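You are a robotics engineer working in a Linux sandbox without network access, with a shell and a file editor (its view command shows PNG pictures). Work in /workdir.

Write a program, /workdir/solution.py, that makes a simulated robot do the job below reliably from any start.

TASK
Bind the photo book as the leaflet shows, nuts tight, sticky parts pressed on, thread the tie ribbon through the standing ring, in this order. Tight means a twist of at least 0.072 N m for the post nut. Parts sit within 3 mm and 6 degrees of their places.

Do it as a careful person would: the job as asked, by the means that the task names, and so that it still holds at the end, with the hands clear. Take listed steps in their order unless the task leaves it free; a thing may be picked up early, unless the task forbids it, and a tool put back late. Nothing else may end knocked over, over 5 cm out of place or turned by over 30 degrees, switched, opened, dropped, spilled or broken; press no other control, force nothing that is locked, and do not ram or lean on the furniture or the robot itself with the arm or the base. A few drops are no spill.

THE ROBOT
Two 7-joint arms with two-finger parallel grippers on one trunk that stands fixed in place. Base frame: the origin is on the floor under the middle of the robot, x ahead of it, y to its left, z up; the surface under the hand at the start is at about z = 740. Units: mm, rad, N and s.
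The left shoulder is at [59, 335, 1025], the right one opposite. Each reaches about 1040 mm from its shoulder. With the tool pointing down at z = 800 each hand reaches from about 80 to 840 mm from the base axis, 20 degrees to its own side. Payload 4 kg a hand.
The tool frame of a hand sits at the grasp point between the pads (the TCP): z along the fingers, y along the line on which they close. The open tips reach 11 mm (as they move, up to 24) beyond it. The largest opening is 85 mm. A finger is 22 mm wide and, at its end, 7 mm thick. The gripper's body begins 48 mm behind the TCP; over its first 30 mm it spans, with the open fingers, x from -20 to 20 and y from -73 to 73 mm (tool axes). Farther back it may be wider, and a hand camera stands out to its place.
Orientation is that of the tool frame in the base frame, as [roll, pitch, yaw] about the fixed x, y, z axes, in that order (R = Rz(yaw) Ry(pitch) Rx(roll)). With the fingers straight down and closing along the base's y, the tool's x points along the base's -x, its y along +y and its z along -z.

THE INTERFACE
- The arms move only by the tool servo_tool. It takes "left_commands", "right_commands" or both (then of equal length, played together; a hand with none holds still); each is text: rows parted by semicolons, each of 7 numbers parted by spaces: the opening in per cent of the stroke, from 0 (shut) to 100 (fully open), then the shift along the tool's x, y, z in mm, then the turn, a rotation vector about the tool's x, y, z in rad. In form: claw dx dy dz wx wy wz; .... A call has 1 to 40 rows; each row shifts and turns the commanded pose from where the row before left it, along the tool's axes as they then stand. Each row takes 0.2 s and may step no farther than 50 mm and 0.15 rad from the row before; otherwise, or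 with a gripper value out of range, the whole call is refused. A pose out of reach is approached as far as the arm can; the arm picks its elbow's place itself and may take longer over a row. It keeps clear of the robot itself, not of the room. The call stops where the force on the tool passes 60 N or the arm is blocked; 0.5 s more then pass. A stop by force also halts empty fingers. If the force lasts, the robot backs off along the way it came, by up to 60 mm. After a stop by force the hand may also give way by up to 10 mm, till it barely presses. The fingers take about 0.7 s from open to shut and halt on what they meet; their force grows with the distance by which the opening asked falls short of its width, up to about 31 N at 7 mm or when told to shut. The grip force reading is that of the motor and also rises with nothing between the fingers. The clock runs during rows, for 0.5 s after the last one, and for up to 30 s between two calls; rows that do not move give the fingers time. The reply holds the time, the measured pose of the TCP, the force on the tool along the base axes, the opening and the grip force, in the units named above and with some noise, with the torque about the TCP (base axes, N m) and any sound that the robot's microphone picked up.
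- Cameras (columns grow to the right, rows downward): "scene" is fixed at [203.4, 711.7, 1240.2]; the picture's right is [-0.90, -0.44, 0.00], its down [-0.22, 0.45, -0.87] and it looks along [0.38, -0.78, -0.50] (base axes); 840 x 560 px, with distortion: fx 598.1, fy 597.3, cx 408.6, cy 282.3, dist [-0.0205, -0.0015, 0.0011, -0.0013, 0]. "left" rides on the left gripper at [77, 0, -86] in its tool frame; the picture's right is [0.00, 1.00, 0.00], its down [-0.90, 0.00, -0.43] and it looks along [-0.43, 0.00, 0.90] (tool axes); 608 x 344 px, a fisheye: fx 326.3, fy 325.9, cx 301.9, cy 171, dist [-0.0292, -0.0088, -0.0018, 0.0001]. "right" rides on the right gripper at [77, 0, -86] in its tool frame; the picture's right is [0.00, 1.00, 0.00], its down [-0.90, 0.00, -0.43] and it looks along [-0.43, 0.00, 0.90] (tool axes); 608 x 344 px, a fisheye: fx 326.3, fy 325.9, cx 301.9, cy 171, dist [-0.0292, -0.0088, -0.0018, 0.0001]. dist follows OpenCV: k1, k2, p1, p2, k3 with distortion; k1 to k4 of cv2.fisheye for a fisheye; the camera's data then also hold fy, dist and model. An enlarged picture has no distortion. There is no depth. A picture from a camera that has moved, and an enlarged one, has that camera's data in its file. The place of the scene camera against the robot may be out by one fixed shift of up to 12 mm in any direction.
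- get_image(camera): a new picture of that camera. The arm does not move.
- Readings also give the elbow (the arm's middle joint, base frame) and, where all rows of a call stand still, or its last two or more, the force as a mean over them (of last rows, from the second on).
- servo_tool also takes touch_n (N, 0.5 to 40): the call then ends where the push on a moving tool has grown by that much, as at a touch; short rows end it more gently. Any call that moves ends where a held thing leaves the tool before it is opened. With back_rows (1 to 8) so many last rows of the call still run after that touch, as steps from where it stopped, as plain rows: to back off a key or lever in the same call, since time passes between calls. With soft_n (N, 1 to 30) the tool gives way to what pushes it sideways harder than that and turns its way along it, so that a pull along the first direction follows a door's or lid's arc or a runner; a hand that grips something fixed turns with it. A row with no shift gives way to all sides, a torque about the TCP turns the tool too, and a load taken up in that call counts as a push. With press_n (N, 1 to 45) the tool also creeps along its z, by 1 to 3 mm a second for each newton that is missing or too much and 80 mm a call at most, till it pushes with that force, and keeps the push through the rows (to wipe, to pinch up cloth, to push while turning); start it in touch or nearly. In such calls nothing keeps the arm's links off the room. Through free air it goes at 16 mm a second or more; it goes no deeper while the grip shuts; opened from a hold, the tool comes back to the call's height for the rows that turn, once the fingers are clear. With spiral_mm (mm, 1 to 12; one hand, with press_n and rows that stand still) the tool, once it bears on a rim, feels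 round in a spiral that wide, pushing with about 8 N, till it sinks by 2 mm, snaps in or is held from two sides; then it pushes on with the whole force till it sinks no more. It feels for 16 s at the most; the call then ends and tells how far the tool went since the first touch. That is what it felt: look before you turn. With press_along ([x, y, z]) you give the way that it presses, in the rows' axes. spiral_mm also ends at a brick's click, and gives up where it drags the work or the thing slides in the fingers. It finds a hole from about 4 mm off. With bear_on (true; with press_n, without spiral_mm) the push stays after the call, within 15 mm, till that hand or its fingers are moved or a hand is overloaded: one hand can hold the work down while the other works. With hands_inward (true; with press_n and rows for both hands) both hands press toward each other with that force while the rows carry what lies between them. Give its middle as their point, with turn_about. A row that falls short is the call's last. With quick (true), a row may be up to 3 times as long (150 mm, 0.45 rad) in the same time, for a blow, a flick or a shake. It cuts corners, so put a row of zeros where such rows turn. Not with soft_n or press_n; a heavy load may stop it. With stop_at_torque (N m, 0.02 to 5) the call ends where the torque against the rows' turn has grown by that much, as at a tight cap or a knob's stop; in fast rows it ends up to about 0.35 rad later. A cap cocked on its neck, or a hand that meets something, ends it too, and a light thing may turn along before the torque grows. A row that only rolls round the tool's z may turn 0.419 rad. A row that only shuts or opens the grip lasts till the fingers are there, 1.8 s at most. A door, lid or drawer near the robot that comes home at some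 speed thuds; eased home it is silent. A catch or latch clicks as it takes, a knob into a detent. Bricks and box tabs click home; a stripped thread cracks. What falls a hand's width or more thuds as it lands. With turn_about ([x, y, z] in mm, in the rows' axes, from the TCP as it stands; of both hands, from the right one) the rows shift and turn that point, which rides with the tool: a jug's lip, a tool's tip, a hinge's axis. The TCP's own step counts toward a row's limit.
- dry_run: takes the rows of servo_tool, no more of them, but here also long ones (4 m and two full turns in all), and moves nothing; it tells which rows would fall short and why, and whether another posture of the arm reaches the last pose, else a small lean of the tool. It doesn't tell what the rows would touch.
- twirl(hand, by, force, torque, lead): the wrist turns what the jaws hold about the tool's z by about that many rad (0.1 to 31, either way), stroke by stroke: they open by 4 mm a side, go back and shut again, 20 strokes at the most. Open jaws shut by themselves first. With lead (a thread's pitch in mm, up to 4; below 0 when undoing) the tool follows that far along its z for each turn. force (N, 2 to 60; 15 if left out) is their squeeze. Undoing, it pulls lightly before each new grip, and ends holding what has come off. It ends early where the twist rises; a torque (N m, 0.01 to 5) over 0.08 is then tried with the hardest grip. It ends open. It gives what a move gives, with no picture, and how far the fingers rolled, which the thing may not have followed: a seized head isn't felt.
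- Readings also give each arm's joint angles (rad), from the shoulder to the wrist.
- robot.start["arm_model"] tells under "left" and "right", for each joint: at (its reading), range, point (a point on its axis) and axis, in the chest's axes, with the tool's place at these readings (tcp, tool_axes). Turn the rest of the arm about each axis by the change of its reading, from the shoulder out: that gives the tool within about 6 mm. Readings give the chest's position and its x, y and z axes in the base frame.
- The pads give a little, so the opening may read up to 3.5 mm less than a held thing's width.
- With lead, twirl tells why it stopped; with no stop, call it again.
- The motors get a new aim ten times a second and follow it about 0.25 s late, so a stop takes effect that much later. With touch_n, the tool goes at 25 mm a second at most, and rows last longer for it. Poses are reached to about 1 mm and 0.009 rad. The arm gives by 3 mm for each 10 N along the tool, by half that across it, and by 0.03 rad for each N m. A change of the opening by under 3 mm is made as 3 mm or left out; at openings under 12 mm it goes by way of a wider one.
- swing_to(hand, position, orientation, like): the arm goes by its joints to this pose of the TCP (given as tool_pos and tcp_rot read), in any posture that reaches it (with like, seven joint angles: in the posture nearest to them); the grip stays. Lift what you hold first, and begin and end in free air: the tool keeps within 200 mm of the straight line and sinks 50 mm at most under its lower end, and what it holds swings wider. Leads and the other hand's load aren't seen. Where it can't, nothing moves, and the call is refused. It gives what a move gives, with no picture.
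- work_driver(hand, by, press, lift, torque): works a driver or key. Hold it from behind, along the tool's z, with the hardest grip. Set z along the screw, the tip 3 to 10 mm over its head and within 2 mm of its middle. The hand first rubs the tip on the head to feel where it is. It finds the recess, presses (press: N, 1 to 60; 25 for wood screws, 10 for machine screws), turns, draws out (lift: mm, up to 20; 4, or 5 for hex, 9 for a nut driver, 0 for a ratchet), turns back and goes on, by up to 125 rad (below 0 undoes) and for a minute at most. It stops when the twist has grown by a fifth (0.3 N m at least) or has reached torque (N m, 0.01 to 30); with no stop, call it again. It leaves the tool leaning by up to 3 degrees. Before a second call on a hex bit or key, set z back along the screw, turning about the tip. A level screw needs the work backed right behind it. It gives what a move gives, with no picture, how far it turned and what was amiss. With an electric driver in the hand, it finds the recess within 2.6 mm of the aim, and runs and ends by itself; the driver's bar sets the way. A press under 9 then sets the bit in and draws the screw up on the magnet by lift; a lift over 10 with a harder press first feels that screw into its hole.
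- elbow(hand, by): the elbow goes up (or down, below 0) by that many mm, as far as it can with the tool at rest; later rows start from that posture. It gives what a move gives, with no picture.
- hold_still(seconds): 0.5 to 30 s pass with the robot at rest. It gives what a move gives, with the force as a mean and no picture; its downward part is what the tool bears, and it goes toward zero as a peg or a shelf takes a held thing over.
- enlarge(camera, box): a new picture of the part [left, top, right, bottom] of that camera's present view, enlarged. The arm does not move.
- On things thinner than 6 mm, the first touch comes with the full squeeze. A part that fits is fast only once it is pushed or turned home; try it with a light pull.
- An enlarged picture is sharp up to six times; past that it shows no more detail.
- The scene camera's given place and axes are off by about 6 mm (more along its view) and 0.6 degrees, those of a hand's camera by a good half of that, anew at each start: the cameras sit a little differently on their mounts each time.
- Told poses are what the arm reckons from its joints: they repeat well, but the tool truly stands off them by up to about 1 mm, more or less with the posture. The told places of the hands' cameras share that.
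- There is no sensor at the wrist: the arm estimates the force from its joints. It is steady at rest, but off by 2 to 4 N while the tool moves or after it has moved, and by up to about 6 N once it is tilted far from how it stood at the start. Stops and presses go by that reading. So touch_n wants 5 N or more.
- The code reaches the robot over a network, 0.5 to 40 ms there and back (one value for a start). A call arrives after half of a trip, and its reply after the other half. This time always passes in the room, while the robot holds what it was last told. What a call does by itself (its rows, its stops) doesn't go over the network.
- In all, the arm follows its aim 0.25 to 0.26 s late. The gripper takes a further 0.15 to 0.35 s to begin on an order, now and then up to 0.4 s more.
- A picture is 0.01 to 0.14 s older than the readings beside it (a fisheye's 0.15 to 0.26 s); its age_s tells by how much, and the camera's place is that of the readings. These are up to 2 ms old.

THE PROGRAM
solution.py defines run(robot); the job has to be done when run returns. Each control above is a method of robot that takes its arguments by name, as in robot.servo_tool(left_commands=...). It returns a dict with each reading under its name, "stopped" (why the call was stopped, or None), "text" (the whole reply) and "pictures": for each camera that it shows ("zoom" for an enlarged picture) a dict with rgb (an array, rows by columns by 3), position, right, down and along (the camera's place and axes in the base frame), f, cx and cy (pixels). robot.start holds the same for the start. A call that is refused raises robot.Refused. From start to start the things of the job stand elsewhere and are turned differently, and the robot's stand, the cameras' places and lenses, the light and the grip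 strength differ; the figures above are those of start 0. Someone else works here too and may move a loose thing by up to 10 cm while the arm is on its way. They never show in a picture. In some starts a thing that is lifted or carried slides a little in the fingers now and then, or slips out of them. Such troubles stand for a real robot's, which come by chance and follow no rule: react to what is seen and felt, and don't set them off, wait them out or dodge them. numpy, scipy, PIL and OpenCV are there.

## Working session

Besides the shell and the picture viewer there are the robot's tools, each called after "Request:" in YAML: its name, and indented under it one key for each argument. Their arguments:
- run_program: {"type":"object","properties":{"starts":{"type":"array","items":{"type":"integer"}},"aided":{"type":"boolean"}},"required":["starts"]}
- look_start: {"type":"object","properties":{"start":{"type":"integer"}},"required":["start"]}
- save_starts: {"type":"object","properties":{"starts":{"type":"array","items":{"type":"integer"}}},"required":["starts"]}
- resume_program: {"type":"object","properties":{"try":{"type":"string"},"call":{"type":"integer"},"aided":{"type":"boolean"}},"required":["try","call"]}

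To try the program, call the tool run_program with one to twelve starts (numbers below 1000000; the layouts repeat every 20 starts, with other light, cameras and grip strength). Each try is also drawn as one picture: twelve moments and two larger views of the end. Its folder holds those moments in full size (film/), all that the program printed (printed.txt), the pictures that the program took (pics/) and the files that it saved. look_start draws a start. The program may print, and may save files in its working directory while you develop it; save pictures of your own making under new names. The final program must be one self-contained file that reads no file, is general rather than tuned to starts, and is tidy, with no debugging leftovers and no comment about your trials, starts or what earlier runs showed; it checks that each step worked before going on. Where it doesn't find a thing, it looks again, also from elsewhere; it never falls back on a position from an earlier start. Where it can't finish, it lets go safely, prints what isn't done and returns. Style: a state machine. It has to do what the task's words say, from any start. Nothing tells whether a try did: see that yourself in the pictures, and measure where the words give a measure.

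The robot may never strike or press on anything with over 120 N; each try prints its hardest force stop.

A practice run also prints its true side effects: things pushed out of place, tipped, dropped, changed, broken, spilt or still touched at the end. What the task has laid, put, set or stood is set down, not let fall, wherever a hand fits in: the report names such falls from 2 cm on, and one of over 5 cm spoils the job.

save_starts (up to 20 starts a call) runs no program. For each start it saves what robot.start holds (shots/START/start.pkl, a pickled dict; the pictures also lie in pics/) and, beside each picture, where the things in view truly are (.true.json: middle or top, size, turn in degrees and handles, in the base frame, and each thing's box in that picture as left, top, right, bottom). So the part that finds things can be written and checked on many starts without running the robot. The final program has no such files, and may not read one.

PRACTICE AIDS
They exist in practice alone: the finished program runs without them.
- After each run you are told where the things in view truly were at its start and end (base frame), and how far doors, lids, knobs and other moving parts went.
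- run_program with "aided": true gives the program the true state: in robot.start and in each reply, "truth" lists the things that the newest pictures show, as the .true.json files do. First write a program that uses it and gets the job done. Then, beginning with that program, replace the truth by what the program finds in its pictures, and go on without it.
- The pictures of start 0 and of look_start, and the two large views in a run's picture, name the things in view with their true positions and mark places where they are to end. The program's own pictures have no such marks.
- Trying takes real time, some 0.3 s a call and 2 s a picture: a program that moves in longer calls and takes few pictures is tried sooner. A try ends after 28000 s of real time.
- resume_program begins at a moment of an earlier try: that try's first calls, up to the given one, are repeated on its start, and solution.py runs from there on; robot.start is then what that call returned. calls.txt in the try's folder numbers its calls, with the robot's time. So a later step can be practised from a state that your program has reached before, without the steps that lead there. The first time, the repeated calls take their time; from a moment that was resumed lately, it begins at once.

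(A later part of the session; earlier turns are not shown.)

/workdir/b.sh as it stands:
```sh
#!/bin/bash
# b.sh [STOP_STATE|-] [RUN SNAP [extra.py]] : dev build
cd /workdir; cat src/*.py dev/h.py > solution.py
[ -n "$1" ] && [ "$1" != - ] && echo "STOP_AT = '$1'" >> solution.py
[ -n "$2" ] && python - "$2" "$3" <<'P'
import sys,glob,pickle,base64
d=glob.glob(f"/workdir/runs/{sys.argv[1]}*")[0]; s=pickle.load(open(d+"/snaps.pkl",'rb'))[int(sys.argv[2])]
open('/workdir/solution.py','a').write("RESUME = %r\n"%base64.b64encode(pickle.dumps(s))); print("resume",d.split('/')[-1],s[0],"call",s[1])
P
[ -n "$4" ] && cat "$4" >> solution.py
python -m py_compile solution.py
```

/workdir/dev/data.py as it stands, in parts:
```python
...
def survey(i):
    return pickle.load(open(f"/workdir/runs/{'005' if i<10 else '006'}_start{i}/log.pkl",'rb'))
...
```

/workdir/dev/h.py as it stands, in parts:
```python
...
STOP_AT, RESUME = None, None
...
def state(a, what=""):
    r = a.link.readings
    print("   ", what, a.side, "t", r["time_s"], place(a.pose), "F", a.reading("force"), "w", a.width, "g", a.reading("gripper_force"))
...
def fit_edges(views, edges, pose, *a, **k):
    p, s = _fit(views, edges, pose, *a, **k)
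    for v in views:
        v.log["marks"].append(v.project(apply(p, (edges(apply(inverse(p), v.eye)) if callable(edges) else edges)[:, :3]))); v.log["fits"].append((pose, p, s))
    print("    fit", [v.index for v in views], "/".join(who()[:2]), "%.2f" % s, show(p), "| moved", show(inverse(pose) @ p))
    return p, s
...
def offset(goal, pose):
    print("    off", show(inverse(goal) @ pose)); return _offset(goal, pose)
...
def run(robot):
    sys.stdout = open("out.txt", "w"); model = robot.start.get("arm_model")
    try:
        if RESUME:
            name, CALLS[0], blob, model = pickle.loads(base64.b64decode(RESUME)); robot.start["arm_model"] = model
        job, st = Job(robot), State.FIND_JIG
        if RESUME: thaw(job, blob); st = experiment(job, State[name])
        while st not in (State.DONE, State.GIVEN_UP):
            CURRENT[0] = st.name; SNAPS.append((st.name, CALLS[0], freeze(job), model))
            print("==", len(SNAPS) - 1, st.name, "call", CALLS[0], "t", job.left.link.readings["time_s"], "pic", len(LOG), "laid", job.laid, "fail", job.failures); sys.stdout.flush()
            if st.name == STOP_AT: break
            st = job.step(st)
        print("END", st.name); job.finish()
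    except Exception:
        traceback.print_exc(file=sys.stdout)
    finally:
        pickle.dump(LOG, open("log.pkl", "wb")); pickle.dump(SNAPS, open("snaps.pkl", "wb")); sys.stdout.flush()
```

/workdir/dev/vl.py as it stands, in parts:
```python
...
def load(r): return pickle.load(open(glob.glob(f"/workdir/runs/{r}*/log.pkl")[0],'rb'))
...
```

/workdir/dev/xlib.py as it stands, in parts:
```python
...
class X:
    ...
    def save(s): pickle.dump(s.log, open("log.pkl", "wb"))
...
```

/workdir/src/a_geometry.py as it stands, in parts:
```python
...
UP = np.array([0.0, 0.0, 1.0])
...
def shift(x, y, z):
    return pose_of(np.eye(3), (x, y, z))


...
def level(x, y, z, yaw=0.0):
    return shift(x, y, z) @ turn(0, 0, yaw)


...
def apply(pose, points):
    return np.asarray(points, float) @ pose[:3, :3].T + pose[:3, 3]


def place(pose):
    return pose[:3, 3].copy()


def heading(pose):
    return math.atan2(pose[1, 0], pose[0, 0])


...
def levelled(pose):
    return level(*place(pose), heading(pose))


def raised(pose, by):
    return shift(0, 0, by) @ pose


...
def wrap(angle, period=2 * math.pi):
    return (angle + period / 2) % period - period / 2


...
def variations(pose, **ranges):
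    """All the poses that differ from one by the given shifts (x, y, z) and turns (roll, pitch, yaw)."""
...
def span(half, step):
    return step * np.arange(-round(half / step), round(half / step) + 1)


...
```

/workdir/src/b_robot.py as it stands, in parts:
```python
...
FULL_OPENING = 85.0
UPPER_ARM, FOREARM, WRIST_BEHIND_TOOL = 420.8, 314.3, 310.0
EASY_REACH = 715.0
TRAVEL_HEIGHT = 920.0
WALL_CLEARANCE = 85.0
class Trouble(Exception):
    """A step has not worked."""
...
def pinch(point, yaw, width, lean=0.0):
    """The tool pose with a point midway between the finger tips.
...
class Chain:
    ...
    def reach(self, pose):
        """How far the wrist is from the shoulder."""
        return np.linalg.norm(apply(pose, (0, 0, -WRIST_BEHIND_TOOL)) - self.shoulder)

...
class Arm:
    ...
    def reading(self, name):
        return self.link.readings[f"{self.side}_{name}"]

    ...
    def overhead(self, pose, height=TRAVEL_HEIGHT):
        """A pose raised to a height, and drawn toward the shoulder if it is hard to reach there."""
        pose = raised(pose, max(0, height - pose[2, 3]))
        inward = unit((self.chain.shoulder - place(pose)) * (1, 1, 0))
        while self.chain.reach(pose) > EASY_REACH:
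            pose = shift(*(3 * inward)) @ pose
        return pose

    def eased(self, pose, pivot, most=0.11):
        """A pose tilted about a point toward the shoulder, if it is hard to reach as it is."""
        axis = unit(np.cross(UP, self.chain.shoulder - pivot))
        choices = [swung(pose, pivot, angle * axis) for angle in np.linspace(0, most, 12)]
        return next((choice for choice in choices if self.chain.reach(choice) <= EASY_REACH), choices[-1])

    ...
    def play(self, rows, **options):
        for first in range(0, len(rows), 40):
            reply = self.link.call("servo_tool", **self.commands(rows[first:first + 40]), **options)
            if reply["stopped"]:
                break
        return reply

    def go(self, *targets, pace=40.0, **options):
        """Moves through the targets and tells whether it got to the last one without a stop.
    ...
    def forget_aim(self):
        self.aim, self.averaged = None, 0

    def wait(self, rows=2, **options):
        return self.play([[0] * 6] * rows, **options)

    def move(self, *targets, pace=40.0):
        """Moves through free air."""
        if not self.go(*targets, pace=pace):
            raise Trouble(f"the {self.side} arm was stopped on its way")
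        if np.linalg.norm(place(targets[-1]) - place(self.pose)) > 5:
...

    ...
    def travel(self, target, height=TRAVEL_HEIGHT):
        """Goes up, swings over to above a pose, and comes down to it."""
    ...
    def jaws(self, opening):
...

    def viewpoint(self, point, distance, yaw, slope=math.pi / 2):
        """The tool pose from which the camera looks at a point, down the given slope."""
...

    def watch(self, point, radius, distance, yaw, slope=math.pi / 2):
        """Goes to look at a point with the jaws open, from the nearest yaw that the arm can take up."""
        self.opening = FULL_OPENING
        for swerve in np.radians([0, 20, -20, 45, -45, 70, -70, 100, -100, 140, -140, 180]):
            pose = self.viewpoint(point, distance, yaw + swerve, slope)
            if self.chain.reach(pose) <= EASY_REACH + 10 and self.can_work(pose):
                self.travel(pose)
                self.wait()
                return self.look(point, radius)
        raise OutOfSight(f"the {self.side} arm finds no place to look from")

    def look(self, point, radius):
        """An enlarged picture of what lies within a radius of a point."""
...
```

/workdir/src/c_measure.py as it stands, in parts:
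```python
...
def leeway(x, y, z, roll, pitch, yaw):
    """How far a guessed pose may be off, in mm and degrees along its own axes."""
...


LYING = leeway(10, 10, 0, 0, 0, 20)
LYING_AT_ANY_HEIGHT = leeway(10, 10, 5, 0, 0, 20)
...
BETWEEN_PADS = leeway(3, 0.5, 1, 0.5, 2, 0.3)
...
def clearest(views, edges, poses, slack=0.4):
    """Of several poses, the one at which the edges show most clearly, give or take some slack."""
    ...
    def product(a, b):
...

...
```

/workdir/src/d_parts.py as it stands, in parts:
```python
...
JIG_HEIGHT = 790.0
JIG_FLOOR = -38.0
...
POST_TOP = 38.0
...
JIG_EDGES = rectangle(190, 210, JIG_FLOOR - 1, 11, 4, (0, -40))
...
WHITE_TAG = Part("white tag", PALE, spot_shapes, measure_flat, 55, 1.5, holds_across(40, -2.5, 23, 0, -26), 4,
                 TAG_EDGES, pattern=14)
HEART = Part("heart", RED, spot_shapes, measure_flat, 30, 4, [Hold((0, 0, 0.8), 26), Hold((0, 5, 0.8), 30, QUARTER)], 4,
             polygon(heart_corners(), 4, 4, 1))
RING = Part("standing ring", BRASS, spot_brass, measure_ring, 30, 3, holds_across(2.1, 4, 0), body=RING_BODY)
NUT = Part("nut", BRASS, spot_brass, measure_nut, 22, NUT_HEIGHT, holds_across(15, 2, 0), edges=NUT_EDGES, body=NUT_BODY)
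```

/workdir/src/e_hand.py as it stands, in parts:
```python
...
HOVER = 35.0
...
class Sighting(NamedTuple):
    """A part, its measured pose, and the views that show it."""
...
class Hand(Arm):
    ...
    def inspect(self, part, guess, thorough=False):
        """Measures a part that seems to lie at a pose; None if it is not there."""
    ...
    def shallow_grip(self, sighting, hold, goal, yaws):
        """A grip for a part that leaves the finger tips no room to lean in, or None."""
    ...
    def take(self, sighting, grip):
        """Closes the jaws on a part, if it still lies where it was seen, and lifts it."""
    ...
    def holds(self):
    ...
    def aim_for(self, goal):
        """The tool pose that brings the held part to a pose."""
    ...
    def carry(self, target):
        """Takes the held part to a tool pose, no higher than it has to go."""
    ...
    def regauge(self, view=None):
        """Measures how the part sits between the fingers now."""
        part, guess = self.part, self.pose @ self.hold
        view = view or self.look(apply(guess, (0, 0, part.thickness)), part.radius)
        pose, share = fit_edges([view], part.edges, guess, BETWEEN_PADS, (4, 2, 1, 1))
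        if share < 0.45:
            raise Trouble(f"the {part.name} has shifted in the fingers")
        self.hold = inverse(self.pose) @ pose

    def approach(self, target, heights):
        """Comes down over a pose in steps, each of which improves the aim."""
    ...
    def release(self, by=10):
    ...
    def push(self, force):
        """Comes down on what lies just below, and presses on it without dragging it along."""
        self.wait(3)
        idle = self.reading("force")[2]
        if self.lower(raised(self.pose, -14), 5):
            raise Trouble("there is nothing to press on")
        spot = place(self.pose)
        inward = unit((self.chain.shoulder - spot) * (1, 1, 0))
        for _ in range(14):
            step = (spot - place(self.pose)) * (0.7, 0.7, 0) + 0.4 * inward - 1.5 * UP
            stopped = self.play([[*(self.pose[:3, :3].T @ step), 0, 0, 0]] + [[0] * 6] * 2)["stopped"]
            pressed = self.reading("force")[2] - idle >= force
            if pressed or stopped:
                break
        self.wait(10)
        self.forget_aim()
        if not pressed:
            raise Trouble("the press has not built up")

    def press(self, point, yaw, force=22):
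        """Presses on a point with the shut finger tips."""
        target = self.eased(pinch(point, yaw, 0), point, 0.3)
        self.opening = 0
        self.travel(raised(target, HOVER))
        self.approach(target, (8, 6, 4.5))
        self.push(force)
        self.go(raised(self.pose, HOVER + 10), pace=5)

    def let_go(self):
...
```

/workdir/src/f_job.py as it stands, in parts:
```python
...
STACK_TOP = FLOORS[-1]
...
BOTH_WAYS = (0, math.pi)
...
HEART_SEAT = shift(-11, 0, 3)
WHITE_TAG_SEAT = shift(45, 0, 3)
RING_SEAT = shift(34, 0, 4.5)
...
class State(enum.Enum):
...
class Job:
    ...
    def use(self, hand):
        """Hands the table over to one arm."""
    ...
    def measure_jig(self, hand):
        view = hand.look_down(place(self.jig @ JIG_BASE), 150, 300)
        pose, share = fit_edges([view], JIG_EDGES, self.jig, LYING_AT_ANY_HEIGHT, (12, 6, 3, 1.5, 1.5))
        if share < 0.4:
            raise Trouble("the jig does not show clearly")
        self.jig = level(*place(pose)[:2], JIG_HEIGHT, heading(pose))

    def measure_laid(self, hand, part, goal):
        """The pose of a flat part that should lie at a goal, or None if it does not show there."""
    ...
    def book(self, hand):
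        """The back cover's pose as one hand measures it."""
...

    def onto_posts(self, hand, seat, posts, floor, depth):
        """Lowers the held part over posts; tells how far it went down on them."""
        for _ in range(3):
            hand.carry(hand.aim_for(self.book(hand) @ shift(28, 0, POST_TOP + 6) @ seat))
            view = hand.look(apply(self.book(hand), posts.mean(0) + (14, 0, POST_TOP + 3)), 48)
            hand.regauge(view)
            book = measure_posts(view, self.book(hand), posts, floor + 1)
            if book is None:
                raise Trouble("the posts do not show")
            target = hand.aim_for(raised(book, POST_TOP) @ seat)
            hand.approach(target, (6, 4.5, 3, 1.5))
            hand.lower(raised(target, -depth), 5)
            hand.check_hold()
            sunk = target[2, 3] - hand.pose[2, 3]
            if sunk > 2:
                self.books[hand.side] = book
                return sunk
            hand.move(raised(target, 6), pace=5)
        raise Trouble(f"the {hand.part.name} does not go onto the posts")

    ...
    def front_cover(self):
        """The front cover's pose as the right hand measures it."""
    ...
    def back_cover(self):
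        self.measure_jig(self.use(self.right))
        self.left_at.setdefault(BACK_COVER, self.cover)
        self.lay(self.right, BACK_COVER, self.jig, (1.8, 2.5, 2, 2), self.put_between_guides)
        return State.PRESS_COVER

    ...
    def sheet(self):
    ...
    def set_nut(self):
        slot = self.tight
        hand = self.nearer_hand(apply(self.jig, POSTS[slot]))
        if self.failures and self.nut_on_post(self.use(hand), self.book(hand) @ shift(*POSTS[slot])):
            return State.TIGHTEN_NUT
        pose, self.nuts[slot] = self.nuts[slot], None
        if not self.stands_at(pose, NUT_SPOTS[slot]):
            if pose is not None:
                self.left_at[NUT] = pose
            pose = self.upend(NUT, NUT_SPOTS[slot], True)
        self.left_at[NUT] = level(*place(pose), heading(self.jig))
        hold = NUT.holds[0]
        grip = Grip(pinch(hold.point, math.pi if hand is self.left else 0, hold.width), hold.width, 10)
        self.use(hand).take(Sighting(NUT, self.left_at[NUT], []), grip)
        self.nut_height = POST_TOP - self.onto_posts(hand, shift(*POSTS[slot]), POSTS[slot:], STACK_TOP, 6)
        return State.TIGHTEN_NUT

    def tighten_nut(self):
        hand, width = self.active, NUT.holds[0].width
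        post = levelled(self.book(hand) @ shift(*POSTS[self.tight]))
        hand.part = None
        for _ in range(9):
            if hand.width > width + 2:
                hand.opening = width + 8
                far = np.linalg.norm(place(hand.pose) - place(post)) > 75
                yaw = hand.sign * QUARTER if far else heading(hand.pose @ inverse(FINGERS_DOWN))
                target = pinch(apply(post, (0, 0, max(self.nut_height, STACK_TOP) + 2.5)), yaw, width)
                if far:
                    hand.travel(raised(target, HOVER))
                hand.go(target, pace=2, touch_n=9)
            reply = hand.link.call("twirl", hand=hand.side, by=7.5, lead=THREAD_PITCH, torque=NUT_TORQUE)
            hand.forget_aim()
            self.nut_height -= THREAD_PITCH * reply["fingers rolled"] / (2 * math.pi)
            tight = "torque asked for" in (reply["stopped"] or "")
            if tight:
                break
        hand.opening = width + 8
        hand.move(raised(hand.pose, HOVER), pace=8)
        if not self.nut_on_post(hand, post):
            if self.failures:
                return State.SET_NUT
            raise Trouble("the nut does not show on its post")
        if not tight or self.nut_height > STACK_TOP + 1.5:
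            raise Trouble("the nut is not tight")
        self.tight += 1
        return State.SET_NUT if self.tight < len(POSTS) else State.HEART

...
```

```bash
cd /workdir; python - <<'E'
import re
def sub(f,a,b,n=1):
    s=open(f).read(); assert s.count(a)>=1,(f,a); open(f,'w').write(s.replace(a,b) if n==0 else s.replace(a,b,n))
B,E_,F='src/b_robot.py','src/e_hand.py','src/f_job.py'
sub(B,"EASY_REACH = 715.0\n","EASY_REACH, UTMOST_REACH = 715.0, 728.0\n")
sub(B,'''    def eased(self, pose, pivot, most=0.11):''','''    def eased(self, pose, pivot, most=0.11, reach=EASY_REACH):''')
sub(B,"if self.chain.reach(choice) <= EASY_REACH), choices[-1])","if self.chain.reach(choice) <= reach), choices[-1])")
sub(B,'''        """Goes to look at a point with the jaws open, from the nearest yaw that the arm can take up."""
        self.opening = FULL_OPENING
        for swerve in np.radians([0, 20, -20, 45, -45, 70, -70, 100, -100, 140, -140, 180]):
            pose = self.viewpoint(point, distance, yaw + swerve, slope)
''','''        """Goes to look at a point with the jaws open, from the nearest side that the arm can get to.

        A view from straight above is tilted only if no other yaw gives one.
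        """
        self.opening = FULL_OPENING
        swerves = np.radians([0, 20, -20, 45, -45, 70, -70, 100, -100, 140, -140, 180])
        for most, swerve in itertools.product((0, 0.3) if slope == math.pi / 2 else (0.3,), swerves):
            pose = self.eased(self.viewpoint(point, distance, yaw + swerve, slope), point, most)
''')
sub(E_,'''        pose, share = fit_edges([view], part.edges, guess, BETWEEN_PADS, (4, 2, 1, 1))
''','''        guess = clearest([view], part.edges, variations(guess, x=span(5, 0.5)))
        pose, share = fit_edges([view], part.edges, guess, BETWEEN_PADS, (2, 1, 1))
''')
sub(E_,'''        for _ in range(14):
            step = (spot - place(self.pose)) * (0.7, 0.7, 0) + 0.4 * inward - 1.5 * UP
            stopped = self.play([[*(self.pose[:3, :3].T @ step), 0, 0, 0]] + [[0] * 6] * 2)["stopped"]
            pressed = self.reading("force")[2] - idle >= force
            if pressed or stopped:
                break
        self.wait(10)
        self.forget_aim()
        if not pressed:
''','''        steps = []
        while len(steps) < 14 and self.reading("force")[2] - idle < force:
            steps.append(self.pose[:3, :3].T @ ((spot - place(self.pose)) * (0.7, 0.7, 0) + 0.6 * inward - 2.5 * UP))
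            if self.play([[*steps[-1], 0, 0, 0]] + [[0] * 6] * 2)["stopped"]:
                raise Trouble("the press was stopped")
        self.wait(10)
        pressed = self.reading("force")[2] - idle > 0.8 * force
        self.play([[*-step, 0, 0, 0] for step in reversed(steps)] + [[0] * 6])
        self.forget_aim()
        if not pressed:
''')
sub(F,'''        pose, share = fit_edges([view], JIG_EDGES, self.jig, LYING_AT_ANY_HEIGHT, (12, 6, 3, 1.5, 1.5))
        if share < 0.4:
''','''        pose = clearest([view], JIG_EDGES, variations(self.jig, x=span(12, 1.5), y=span(12, 1.5), yaw=span(0.06, 0.015)), 1.5)
        pose, _ = fit_edges([view], JIG_EDGES, pose, LYING, (3, 2))
        pose, share = fit_edges([view], JIG_EDGES, pose, leeway(2, 2, 1, 0, 0, 1), (1.5, 1.5))
        if share < 0.6:
''')
sub(F,"(1.8, 2.5, 2, 2), self.put_between_guides","(2, 3.5, 2, 4), self.put_between_guides")
sub(F,'''    def onto_posts(self, hand, seat, posts, floor, depth):
        """Lowers the held part over posts; tells how far it went down on them."""
        for _ in range(3):
            hand.carry(hand.aim_for(self.book(hand) @ shift(28, 0, POST_TOP + 6) @ seat))
''','''    def onto_posts(self, hand, seat, posts, floor, depth):
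        """Lowers the held part over posts; tells how far it went down on them."""
        for _ in range(3):
            beside = self.book(hand) @ shift(28, 0, POST_TOP + 6) @ seat
            hand.carry(hand.eased(hand.aim_for(beside), place(beside), reach=UTMOST_REACH - 5))
''')
sub(F,'''            target = hand.aim_for(raised(book, POST_TOP) @ seat)
''','''            over = raised(book, POST_TOP) @ seat
            target = hand.eased(hand.aim_for(over), place(over), reach=UTMOST_REACH)
''')
sub(F,'''            sunk = target[2, 3] - hand.pose[2, 3]
            if sunk > 2:
''','''            sunk = target[2, 3] - hand.pose[2, 3] + JIG_HEIGHT - book[2, 3]
            if sunk > 1.4:
''')
sub(F,"self.left_at[NUT] = level(*place(pose), heading(self.jig))","self.left_at[NUT] = level(*place(pose)[:2], JIG_HEIGHT + JIG_FLOOR, heading(self.jig))")
sub(F,'''                target = pinch(apply(post, (0, 0, max(self.nut_height, STACK_TOP) + 2.5)), yaw, width)
''','''                tips = apply(post, (0, 0, max(self.nut_height, STACK_TOP) + 2.5))
                target = hand.eased(pinch(tips, yaw, width), tips, reach=UTMOST_REACH)
''')
sub(F,'''        hand.opening = width + 8
        hand.move(raised(hand.pose, HOVER), pace=8)
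        if not self.nut_on_post''','''        hand.release(0)
        if not self.nut_on_post''')
E
grep -n "def release" -A5 src/e_hand.py; grep -n "def overhead" -A8 src/b_robot.py; cat dev/x3.py
```

```text
192:    def release(self, by=10):
193-        self.jaws(max(self.width + by, 16))
194-        self.part = None
195-        self.move(raised(self.pose, HOVER + 10), pace=10)
196-
197-    def set_down(self, target):
212:    def overhead(self, pose, height=TRAVEL_HEIGHT):
213-        """A pose raised to a height, and drawn toward the shoulder if it is hard to reach there."""
214-        pose = raised(pose, max(0, height - pose[2, 3]))
215-        inward = unit((self.chain.shoulder - place(pose)) * (1, 1, 0))
216-        while self.chain.reach(pose) > EASY_REACH:
217-            pose = shift(*(3 * inward)) @ pose
218-        return pose
219-
220-    def eased(self, pose, pivot, most=0.11, reach=EASY_REACH):
def ribbon_ends(v, P):
    pts = grid_on(level(P[0], P[1], 740.5), 70, 0.4); c = v.sample(pts)
    m = ((c[..., 1] - c[..., 2]) / (c.sum(2) + 30) > 0.08) & (c[..., 1] > 0.85 * c[..., 0])
    n, lab = cv2.connectedComponents(m.astype(np.uint8)); out = []
    for k in range(1, n):
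        q = pts[lab == k]
        if len(q) > 500:
            x0 = np.sort(q[:, 0])[5]; out.append((x0, [q[(q[:, 0] > x0 + a) & (q[:, 0] < x0 + a + 4), 1].mean() for a in (0, 15, 30)]))
    return out
def corner(p, lean): return level(*p, math.pi) @ FINGERS_DOWN @ turn(0, math.radians(lean), 0) @ shift(11, 0, -tip_reach(2))
def front(p, lean=52): return level(*p, 0) @ FINGERS_DOWN @ turn(0, -math.radians(lean), 0) @ shift(0, 0, -tip_reach(2))
@dev
def run(robot):
    link, L, R = resumed(robot); R.opening = 85; R.wall = -694
    L.move(raised(L.pose, 40) @ shift(40, 0, 0)); rest(L)
    P = np.array([765, -95, 740.]); H = np.array([636.2, -128.9, 832.5])
    R.travel(R.viewpoint(P, 200, math.pi, math.radians(88))); R.wait(); v = R.look(P, 70)
    ends = ribbon_ends(v, P); print(ends)
    x0, ys = min(ends, key=lambda e: e[1][0])
    p = np.array([x0 + 21, ys[1], 740.])
    g = corner(p, 25)
    R.opening = 14; R.travel(raised(g, 20)); R.go(raised(g, 3), pace=5); R.go(raised(g, -5), pace=1, touch_n=5); state(R, "touch"); print(apply(R.pose, (-11, 0, 24)))
    R.wait(4, press_n=8); R.opening = 0; R.wait(8, press_n=8); R.forget_aim(); state(R, "shut"); print(apply(R.pose, (-11, 0, 24)))
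    R.go(raised(g, 30), pace=5); state(R, "up"); R.wait()
    L.travel(front(H + (-70, 0, 30))); print(L.reading('joint angles'))
    R.go(raised(g, 100), pace=10); R.go(corner(H + (50, 0, 0), 10), pace=10); state(R, "up")
    Q = H + (10, 0, 0); L.opening = 60
    L.move(L.viewpoint(Q, 200, math.radians(-35), math.radians(20))); L.wait(); L.look(Q + (25, 0, 0), 35)
    for x in (32, 32, 26, 20, 14, 9, 4.5, 4.5):
        R.go(corner(H + (x, 0, 1.5), 10), pace=3); R.wait(); L.look(Q, 32)
    L.opening = 22; w = front(H + (-40, 0, 2)); L.move(w); L.wait(); L.look(H, 25); print(L.reading("joint angles"))
    L.go(front(H + (-8.5, 0, 2)), pace=4); L.wait(); L.look(H, 25); state(L, "B"); R.look(H, 40)
    L.jaws(0); L.look(H, 25); state(L, "B"); R.jaws(20); R.look(H, 40)
    R.go(corner(H + (15, 0, 15), 10), corner(H + (15, 0, 80), 10), pace=8); R.wait(); R.look(H, 40)
    R.opening = 85; Q = H + (-30, 0, -10)
    R.travel(R.viewpoint(Q, 200, math.radians(-225), math.radians(45))); R.wait(); R.look(Q, 80)
    for x in (-20, -60, -110):
        L.go(front(H + (x, 0, 2)), pace=5); L.wait(); state(L, "pull"); R.look(Q, 100)
    L.go(front(H + (-130, 0, 0), 20), front(H + (-130, 0, -72), 0), pace=6); state(L, "down"); R.look(Q, 140)
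    L.jaws(25); L.go(raised(L.pose, 120)); link.call("hold_still", seconds=5); R.look(Q, 140); rest(L); rest(R)
```

```bash
cd /workdir; python - <<'E'
def sub(f,a,b):
    s=open(f).read(); assert s.count(a)>=1,(f,a); open(f,'w').write(s.replace(a,b,1))
B,E_,F='src/b_robot.py','src/e_hand.py','src/f_job.py'
sub(B,"def overhead(self, pose, height=TRAVEL_HEIGHT):","def overhead(self, pose, height=TRAVEL_HEIGHT, reach=EASY_REACH):")
sub(B,"while self.chain.reach(pose) > EASY_REACH:","while self.chain.reach(pose) > reach:")
sub(E_,'''    def release(self, by=10):
        self.jaws(max(self.width + by, 16))
        self.part = None
        self.move(raised(self.pose, HOVER + 10), pace=10)
''','''    def withdraw(self):
        self.move(raised(self.pose, 20), self.overhead(self.pose, self.pose[2, 3] + HOVER + 10, UTMOST_REACH), pace=10)

    def release(self, by=10):
        self.jaws(max(self.width + by, 16))
        self.part = None
        self.withdraw()
''')
sub(E_,"        self.go(raised(self.pose, HOVER + 10), pace=5)\n","        self.withdraw()\n")
sub(F,"        hand.release(0)\n","        hand.opening = width + 8\n        hand.withdraw()\n")
s=open('dev/h.py').read()
s=s.replace("    try:\n        if RESUME:\n","    global RESUME\n    RESUME = RESUME if robot.start['time_s'] > 0 else None\n    try:\n        if RESUME:\n")
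open('dev/h.py','w').write(s)
E
cat > dev/x5.py <<'E'
def lifts(hand, point, by=6):
    a = hand.look(point, 50, "before"); p = hand.pose; state(hand, "before")
    hand.go(raised(p, by), pace=2); hand.wait(3); state(hand, "lifted")
    b = hand.look(point + by * UP, 50, "lifted")
    d = abs(cv2.blur(a.rgb, (5, 5)) - cv2.blur(b.rgb, (5, 5))).mean(); print("    diff", a.index, b.index, d)
    hand.go(p, pace=1, touch_n=8); hand.wait(); state(hand, "down")
    return d
def experiment(job, st):
    hand = job.use(job.right); front = job.front_cover()
    for part, seat in ((HEART, HEART_SEAT), (WHITE_TAG, WHITE_TAG_SEAT)):
        pose = job.measure_laid(hand, part, front @ seat); h = part.holds[0]
        t = levelled(pose) @ pinch((h.point[0], 0, 1.2 if part is HEART else -0.5), 0, h.width)
        hand.opening = h.width + 10; hand.travel(raised(t, 35)); hand.approach(t, (20, 10, 5)); hand.go(t, pace=1, touch_n=6); hand.jaws(h.width - 4)
        lifts(hand, place(pose)); hand.release(8)
        job.measure_laid(hand, part, front @ seat)
    goal = front @ RING_SEAT; pose = job.ring
    sighting = Sighting(RING, level(*place(pose), heading(goal) + wrap(heading(pose) - heading(goal), math.pi)), [])
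    hand.take(sighting, hand.shallow_grip(sighting, RING.holds[0], goal, BOTH_WAYS))
    target = hand.aim_for(goal); hand.carry(raised(target, 16)); hand.look(place(hand.pose @ hand.hold), 30)
    hand.approach(target, (10, 7, 5, 3))
    for force in (22, 32):
        hand.push(force)
        d = lifts(hand, place(goal))
        if d < 4: break
        hand.go(raised(hand.pose, 3), pace=2)
    hand.release(14)
    s = hand.inspect(RING, goal); job.ring = s.pose; offset(goal, s.pose)
    return State.RIBBON
E
./b.sh RIBBON 043_start1 29 dev/x5.py
```

```text
Traceback (most recent call last):
  File "<stdin>", line 2, in <module>
IndexError: list index out of range
```

```bash
cd /workdir; sed -i 's#d=glob.glob(f"/workdir/runs/{sys.argv\[1\]}\*")\[0\]#d=sorted(glob.glob(f"/workdir/runs/{sys.argv[1]}*"))[0]#' b.sh; ./b.sh RIBBON 043_start1 29 dev/x5.py
```

```text
resume 043_start1 RING call 977
```

Request:
resume_program:
  try: "043_start1"
  call: 977

```text
start 1: the program ran to its end; ended at 2120 s after 125 calls; force stops 0; side effects: none; picture: runs/044_start1/film.png
truly, at the start (base frame, mm): green cover tag middle [436.0, -399.0, 755.0], turned -89.0 degrees; back cover middle [389.0, -205.0, 774.0], turned -174.0 degrees; blue photo page middle [470.0, 166.0, 756.0], turned -91.0 degrees; spacer strip middle [515.0, -214.0, 755.0], turned -89.0 degrees; yellow photo page middle [550.0, 298.0, 756.0], turned -88.0 degrees; spacer strip middle [516.0, -262.0, 755.0], turned -89.0 degrees; purple photo page middle [387.0, 164.0, 756.0], turned -87.0 degrees; spacer strip middle [517.0, -310.0, 755.0], turned -89.0 degrees; orange photo page middle [553.0, 168.0, 756.0], turned -90.0 degrees; spacer strip middle [518.0, -358.0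, 755.0], turned -89.0 degrees; teal photo page middle [384.0, 294.0, 756.0], turned -88.0 degrees; spacer strip middle [519.0, -406.0, 755.0], turned -89.0 degrees; front cover middle [467.0, 296.0, 755.0], turned -89.0 degrees; white cover tag middle [349.0, -229.0, 755.0], turned -89.0 degrees; heart sticker middle [352.0, -306.0, 756.0], turned -89.0 degrees; standing ring middle [468.0, -274.0, 759.0], turned 125.0 degrees
truly, at the end (base frame, mm): green cover tag middle [535.0, -92.0, 789.0], turned -90.0 degrees; back cover middle [536.0, -45.0, 809.0], turned -90.0 degrees; blue photo page middle [536.0, -45.0, 795.0], turned -90.0 degrees; spacer strip middle [536.0, -1.0, 796.0], turned -90.0 degrees; yellow photo page middle [537.0, -45.0, 800.0], turned -89.0 degrees; spacer strip middle [536.0, -1.0, 801.0], turned -89.0 degrees; purple photo page middle [537.0, -45.0, 805.0], turned -89.0 degrees; spacer strip middle [535.0, -1.0, 806.0], turned -89.0 degrees; orange photo page middle [537.0, -45.0, 810.0], turned -89.0 degrees; spacer strip middle [536.0, -1.0, 811.0], turned -89.0 degrees; teal photo page middle [537.0, -45.0, 815.0], turned -89.0 degrees; spacer strip middle [537.0, -1.0, 816.0], turned -89.0 degrees; front cover middle [537.0, -45.0, 819.0], turned -89.0 degrees; white cover tag middle [538.0, -89.0, 822.0], turned -89.0 degrees; heart sticker middle [537.0, -33.0, 823.0], turned -89.0 degrees; standing ring middle [537.0, -78.0, 833.0], turned 91.0 degrees
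```

```bash
cd /workdir; cat runs/044*/out.txt | cut -c1-170
```

```text
    fit [0] measure_laid/experiment 1.00 [536.4 -33.3 820.5] rpy [  0.  -0. -89.] | moved [-0.1 -0.5 -0.5] rpy [ 0.  -0.   0.2]
    jaws right t 1962.3 [536.4 -33.2 845.7] F [0.6, -1.3, 1.3] w 25.6 g 20.7
    before right t 1962.3 [536.4 -33.2 845.7] F [0.6, -1.3, 1.3] w 25.6 g 20.7
    lifted right t 1965.1 [536.1 -33.2 851.1] F [1.0, -1.0, 0.3] w 25.6 g 20.2
    diff 1 2 9.169153
    down right t 1968.0 [536.4 -33.1 845.8] F [1.1, -1.9, 2.4] w 25.6 g 19.6
    jaws right t 1969.9 [536.4 -33.1 845.8] F [1.2, -1.9, 1.7] w 33.5 g 0.1
    fit [3] measure_laid/experiment 0.99 [536.4 -33.1 820.4] rpy [ -0.  -0. -89.] | moved [-0.2  0.5 -0.7] rpy [-0.  -0.  -1.2]
    fit [4] measure_laid/experiment 0.89 [537.2 -89.1 821.4] rpy [ -0.   -0.7 -88.9] | moved [-0.3 -0.4  0.3] rpy [-0.  -0.7  0.3]
    jaws right t 1989.8 [ 537.9 -112.   843.8] F [-1.0, 0.0, 3.9] w 39.6 g 20.1
    before right t 1989.8 [ 537.9 -112.   843.8] F [-1.0, 0.0, 3.9] w 39.6 g 20.1
    lifted right t 1992.5 [ 538.4 -111.8  849.6] F [-0.9, 0.0, 0.2] w 39.6 g 19.3
    diff 5 6 8.948961
    down right t 1995.7 [ 538.  -112.1  843.9] F [-1.3, -0.1, 2.6] w 39.6 g 19.7
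    jaws right t 1997.5 [ 538.3 -112.2  843.4] F [-1.1, -0.3, 1.6] w 48.4 g 0.0
    fit [7] measure_laid/experiment 0.87 [537.5 -88.8 821.8] rpy [  0.1  -0.8 -88.9] | moved [ 0.4 -0.1  0.7] rpy [ 0.1 -0.8  0.4]
    jaws right t 2015.7 [431.8 -85.9 781.3] F [0.6, 0.0, 2.1] w 2.0 g 29.3
    STOP play/go/lower/push touch [537.2, -78.0, 851.2] [0.5, -0.5, 2.0]
    push right t 2044.5 [536.5 -77.8 850.9] F [-0.3, -0.5, 3.1] w 2.0 g 29.3
    before right t 2044.5 [536.5 -77.8 850.9] F [-0.3, -0.5, 3.1] w 2.0 g 29.3
    lifted right t 2047.1 [536.4 -77.6 856.4] F [-1.3, 0.6, 0.0] w 2.0 g 29.7
    diff 10 11 7.807501
    down right t 2050.0 [536.3 -77.5 851.4] F [-1.0, 0.2, 1.0] w 2.0 g 29.2
    STOP play/go/lower/push touch [537.0, -77.2, 851.1] [-0.6, -0.1, 1.9]
    push right t 2069.7 [537.1 -77.3 851.3] F [0.8, 0.7, 3.1] w 2.0 g 29.6
    before right t 2069.7 [537.1 -77.3 851.3] F [0.8, 0.7, 3.1] w 2.0 g 29.6
    lifted right t 2072.3 [536.4 -77.9 857. ] F [0.1, -0.2, 0.3] w 2.0 g 30.1
    diff 12 13 9.084057
    down right t 2075.4 [537.5 -77.1 851.5] F [0.5, 0.5, 3.4] w 2.0 g 29.5
    jaws right t 2078.5 [537.3 -76.4 853.3] F [-0.4, 0.3, 1.6] w 15.9 g 0.1
    body [14, 15, 16] measure_ring/inspect 0.80 [537.3 -77.9 822.6] rpy [ -4.7  -0.4 -89.1] tilt 5 0.3s
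    off [-0.4  0.8 -0. ] rpy [-4.7 -0.4  0.1]
== 0 RIBBON call 1099 t 2112.2 pic 17 laid 11 fail 0
END RIBBON
```

```bash
cd /workdir; uptime; ls -la --time-style=full-iso runs/044_start1 runs/044_start1/pics | cut -c25- | head -40; ls -lad --time-style=full-iso runs/04* | cut -c25-; python dev/vm.py 044 4 400 1 2 5 6 10 11 12 13
```

```text
 15:44:54 up 10:53,  0 users,  load average: 0.02, 0.02, 0.00


t    4096 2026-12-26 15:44:25.244937838 +0000 .
t    4096 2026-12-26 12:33:49.277451414 +0000 ..
t   25144 1970-01-01 00:00:00.000000000 +0000 calls.txt
t    4096 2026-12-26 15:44:25.212937839 +0000 film
t 1522847 1970-01-01 00:00:00.000000000 +0000 film.png
t 1992502 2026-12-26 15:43:10.776941182 +0000 log.pkl
t    2530 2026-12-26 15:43:10.779551218 +0000 out.txt
t    4096 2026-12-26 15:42:14.871130434 +0000 pics
t       0 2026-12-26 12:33:49.604152877 +0000 printed.txt
t    5752 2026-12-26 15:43:10.779551218 +0000 snaps.pkl
t  100727 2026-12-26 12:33:49.282261068 +0000 solution.py



   4096 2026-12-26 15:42:14.871130434 +0000 .
   4096 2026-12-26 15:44:25.244937838 +0000 ..
    190 1970-01-01 00:00:00.000000000 +0000 1043_zoom.json
 402735 1970-01-01 00:00:00.000000000 +0000 1043_zoom.png
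    191 1970-01-01 00:00:00.000000000 +0000 1048_zoom.json
 421209 1970-01-01 00:00:00.000000000 +0000 1048_zoom.png
    194 1970-01-01 00:00:00.000000000 +0000 1057_zoom.json
 403463 1970-01-01 00:00:00.000000000 +0000 1057_zoom.png
    195 1970-01-01 00:00:00.000000000 +0000 1060_zoom.json
 401935 1970-01-01 00:00:00.000000000 +0000 1060_zoom.png
    191 1970-01-01 00:00:00.000000000 +0000 1069_zoom.json
 413998 1970-01-01 00:00:00.000000000 +0000 1069_zoom.png
    190 1970-01-01 00:00:00.000000000 +0000 1073_zoom.json
 393043 1970-01-01 00:00:00.000000000 +0000 1073_zoom.png
    195 1970-01-01 00:00:00.000000000 +0000 1082_zoom.json
 411676 1970-01-01 00:00:00.000000000 +0000 1082_zoom.png
    194 1970-01-01 00:00:00.000000000 +0000 1085_zoom.json
 409819 1970-01-01 00:00:00.000000000 +0000 1085_zoom.png
    188 1970-01-01 00:00:00.000000000 +0000 1094_zoom.json
 397648 1970-01-01 00:00:00.000000000 +0000 1094_zoom.png
    194 1970-01-01 00:00:00.000000000 +0000 1099_zoom.json
 330094 1970-01-01 00:00:00.000000000 +0000 1099_zoom.png
    196 1970-01-01 00:00:00.000000000 +0000 1109_zoom.json
 375935 1970-01-01 00:00:00.000000000 +0000 1109_zoom.png
 4096 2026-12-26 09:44:38.877907257 +0000 runs/040_start5
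 4096 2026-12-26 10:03:29.141856499 +0000 runs/041_start5
 4096 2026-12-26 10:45:36.825742983 +0000 runs/042_start1
 4096 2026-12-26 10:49:39.041732105 +0000 runs/042_start3
 4096 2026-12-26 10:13:55.937828350 +0000 runs/042_start4
 4096 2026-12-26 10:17:20.737819153 +0000 runs/042_start7
 4096 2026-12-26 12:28:27.049465885 +0000 runs/043_start1
 4096 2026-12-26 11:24:20.117638647 +0000 runs/043_start18
 4096 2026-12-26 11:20:53.333647933 +0000 runs/043_start2
 4096 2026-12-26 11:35:03.401609758 +0000 runs/043_start4
 4096 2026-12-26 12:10:57.201513033 +0000 runs/043_start5
 4096 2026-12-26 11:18:23.757654650 +0000 runs/043_start7
 4096 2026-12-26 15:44:25.244937838 +0000 runs/044_start1
```

View /workdir/tmp/a.png

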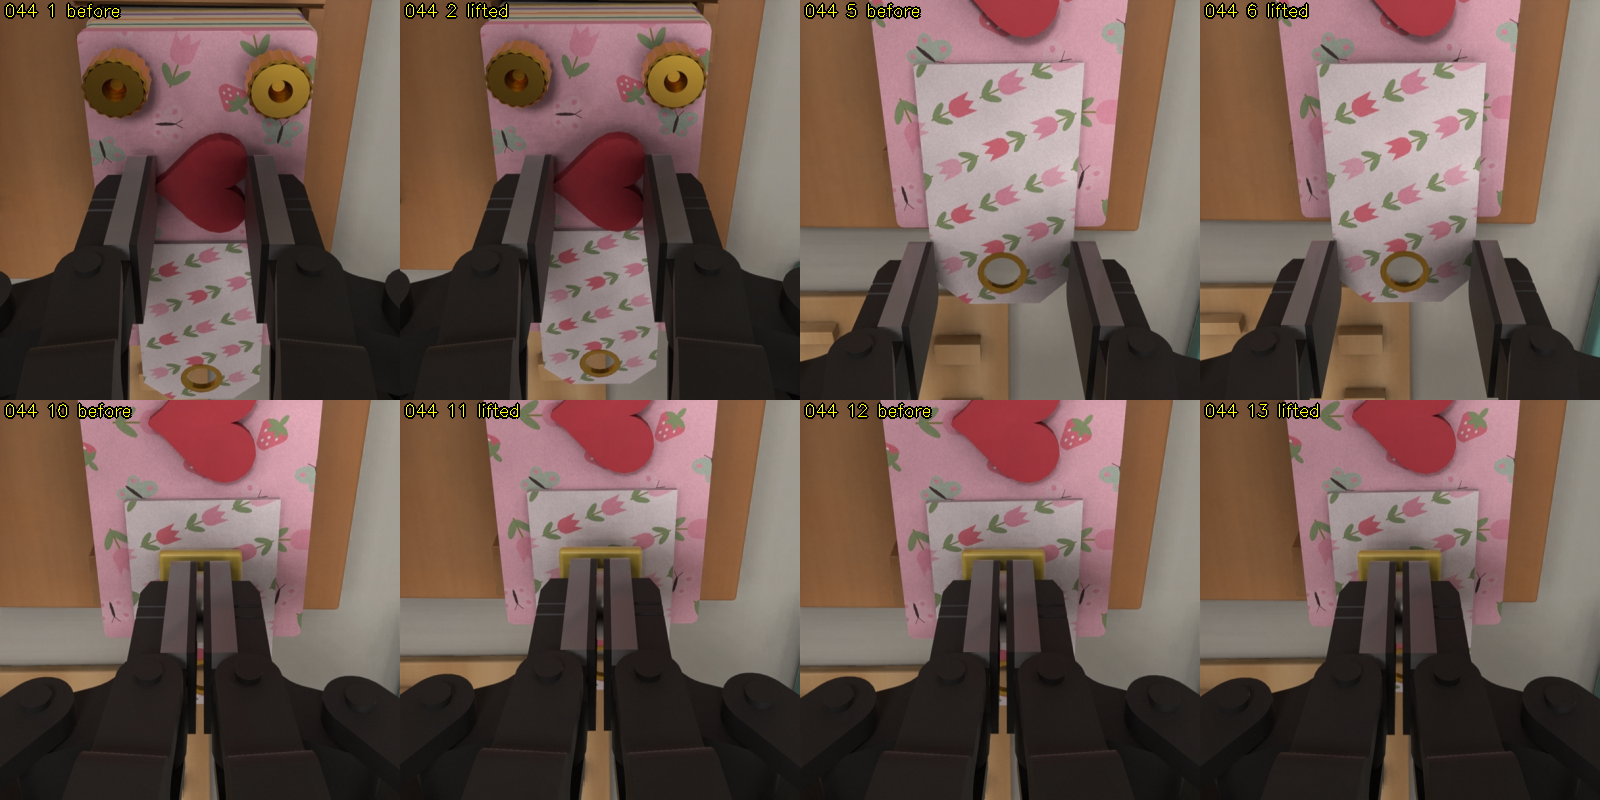

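```bash
cd /workdir
python - <<'E'
from PIL import Image
a=Image.open('runs/044_start1/film.png'); print(a.size)
a.crop((0,600,1280,1000)).resize((1920,600),Image.LANCZOS).save('tmp/a.png')
E
ls start0/pics shots/1 shots/1/pics; python -c "
import json;d=json.load(open('shots/1/pics/000_scene.true.json'));print(json.dumps(d)[:2500])"
```

```text
(1280, 1000)
shots/1:
pics
start.pkl

shots/1/pics:
000_left.json
000_left.png
000_left.true.json
000_right.json
000_right.png
000_right.true.json
000_scene.json
000_scene.png
000_scene.true.json

start0/pics:
000_left.json
000_left.png
000_right.json
000_right.png
000_scene.json
000_scene.png
{"time_s": 0.0, "things": [{"name": "green cover tag", "centre": [436.0, -399.0, 755.0], "size": [70.0, 40.0, 2.0], "yaw": -89.0, "tilt": 180, "foot_top_z": [754.0, 755.0], "box": [491, 119, 518, 153]}, {"name": "back cover", "centre": [389.0, -205.0, 774.0], "size": [108.0, 58.0, 38.0], "yaw": -174.0, "tilt": 1, "foot_top_z": [754.0, 794.0], "box": [466, 205, 526, 247]}, {"name": "blue photo page", "centre": [470.0, 166.0, 756.0], "size": [108.0, 58.0, 5.0], "yaw": -91.0, "tilt": 0, "foot_top_z": [754.0, 759.0], "box": [363, 385, 395, 421]}, {"name": "spacer strip", "centre": [515.0, -214.0, 755.0], "size": [20.0, 58.0, 3.0], "yaw": -89.0, "tilt": 0, "foot_top_z": [754.0, 757.0], "box": [423, 191, 453, 209]}, {"name": "yellow photo page", "centre": [550.0, 298.0, 756.0], "size": [108.0, 58.0, 5.0], "yaw": -88.0, "tilt": 0, "foot_top_z": [754.0, 759.0], "box": [297, 407, 346, 474]}, {"name": "spacer strip", "centre": [516.0, -262.0, 755.0], "size": [20.0, 58.0, 3.0], "yaw": -89.0, "tilt": 0, "foot_top_z": [754.0, 757.0], "box": [431, 170, 460, 188]}, {"name": "purple photo page", "centre": [387.0, 164.0, 756.0], "size": [108.0, 58.0, 5.0],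 "yaw": -87.0, "tilt": 0, "foot_top_z": [754.0, 759.0], "box": [407, 375, 442, 432]}, {"name": "spacer strip", "centre": [517.0, -310.0, 755.0], "size": [20.0, 58.0, 3.0], "yaw": -89.0, "tilt": 0, "foot_top_z": [754.0, 757.0], "box": [439, 150, 468, 168]}, {"name": "orange photo page", "centre": [553.0, 168.0, 756.0], "size": [108.0, 58.0, 5.0], "yaw": -90.0, "tilt": 0, "foot_top_z": [754.0, 759.0], "box": [323, 345, 363, 406]}, {"name": "spacer strip", "centre": [518.0, -358.0, 755.0], "size": [20.0, 58.0, 3.0], "yaw": -89.0, "tilt": 0, "foot_top_z": [754.0, 757.0], "box": [447, 130, 476, 147]}, {"name": "teal photo page", "centre": [384.0, 294.0, 756.0], "size": [108.0, 58.0, 5.0], "yaw": -88.0, "tilt": 0, "foot_top_z": [754.0, 759.0], "box": [382, 438, 431, 507]}, {"name": "spacer strip", "centre": [519.0, -406.0, 755.0], "size": [20.0, 58.0, 3.0], "yaw": -89.0, "tilt": 0, "foot_top_z": [754.0, 757.0], "box": [454, 112, 483, 127]}, {"name": "front cover", "centre": [467.0, 296.0, 755.0], "size": [108.0, 58.0, 3.0], "yaw": -89.0, "tilt": 0, "foot_top_z": [754.0, 757.0], "box": [339, 423, 389, 490]}, {"name": "white cover tag", "centre": [349.0, -229.0, 755.0], "size": [70.0, 40.0, 2.0], "yaw": -89.0, "tilt": 0, "foot_top_z": [754.0, 756.0], "box": [511, 205, 532, 242]}, {"name": "heart sticker", "centre": [352.0, -306.0
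```

View /workdir/tmp/a.png

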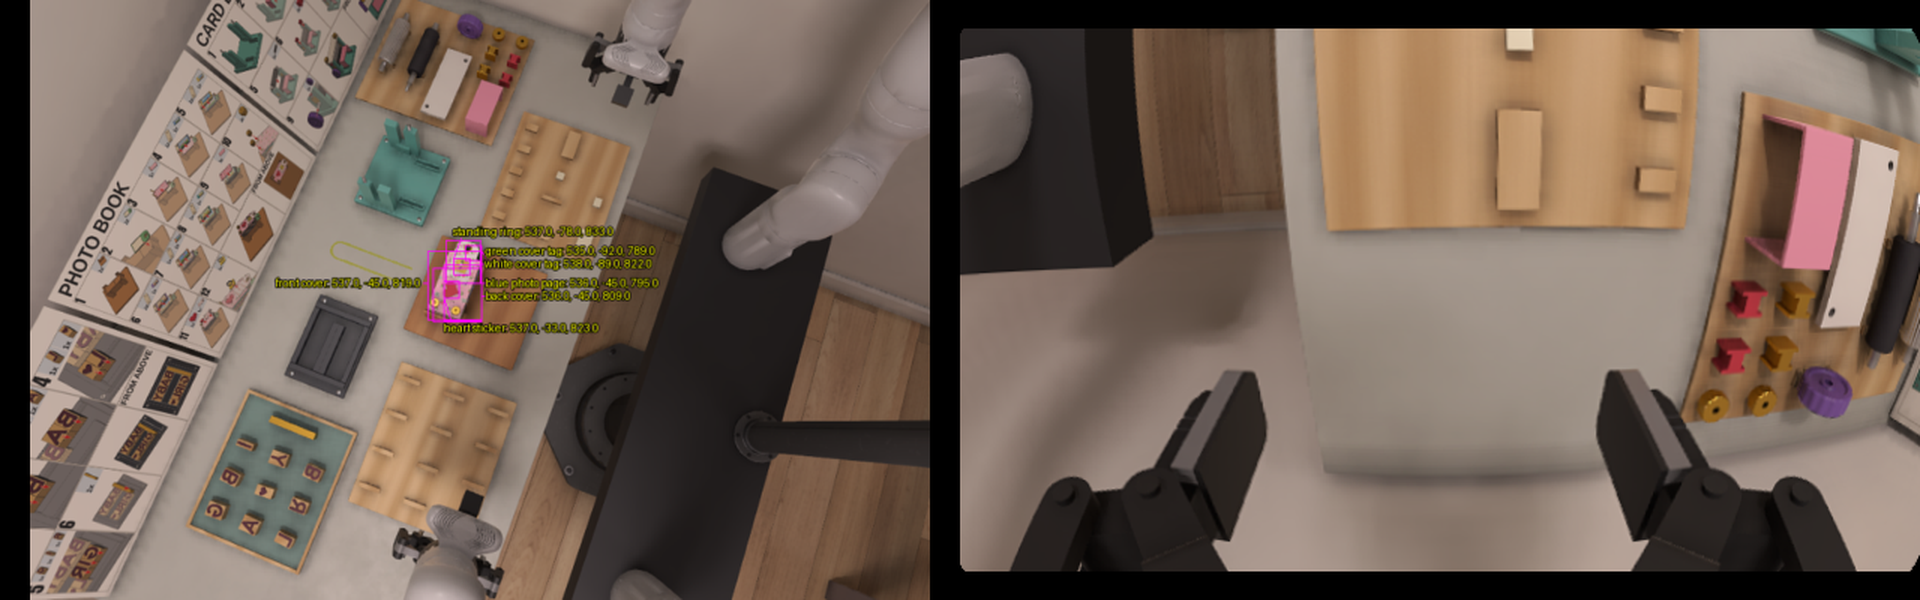

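```bash
cd /workdir; ls tmp/*.png | head -60; cat dev/data.py; python - <<'E'
exec(open('/workdir/dev/lib.py').read())
for i in (1,5):
    S=survey(i); print([(k,p['tag'],p['cam'],p['rgb'].shape) for k,p in enumerate(S) if 'leaf' in p['tag']])
E
```

```text
tmp/a.png
tmp/b.png
tmp/sc0.png
tmp/sc1.png
tmp/sc2.png
tmp/sc3.png
tmp/sc4.png
import glob,pickle,json
def survey(i):
    return pickle.load(open(f"/workdir/runs/{'005' if i<10 else '006'}_start{i}/log.pkl",'rb'))
def tagged(log,tag,cam=None): return [p for p in log if p['tag']==tag and (cam is None or p['cam']==cam)]
def truth(i):
    seen={}
    for c in ['scene','left','right']:
        for t in json.load(open(f'/workdir/shots/{i}/pics/000_{c}.true.json'))['things']: seen[(t['name'],tuple(t['centre']))]=t
    return list(seen.values())
[(5, 'leaflet', 'left', (608, 608, 3)), (7, 'leaf4', 'left', (608, 608, 3)), (8, 'leaf4', 'left', (608, 608, 3)), (9, 'leaf4', 'left', (608, 608, 3)), (10, 'leaf4', 'left', (608, 608, 3))]
[(5, 'leaflet', 'left', (608, 608, 3)), (7, 'leaf4', 'left', (608, 608, 3)), (8, 'leaf4', 'left', (608, 608, 3)), (9, 'leaf4', 'left', (608, 608, 3)), (10, 'leaf4', 'left', (608, 608, 3))]
```

```bash
cd /workdir; python - <<'E'
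exec(open('/workdir/dev/lib.py').read())
S=survey(5)
sheet([S[k]['rgb'] for k in (7,8,9,10)],'/workdir/tmp/a.png',2,900,['']*4)
E
```

```text
(no output)
```

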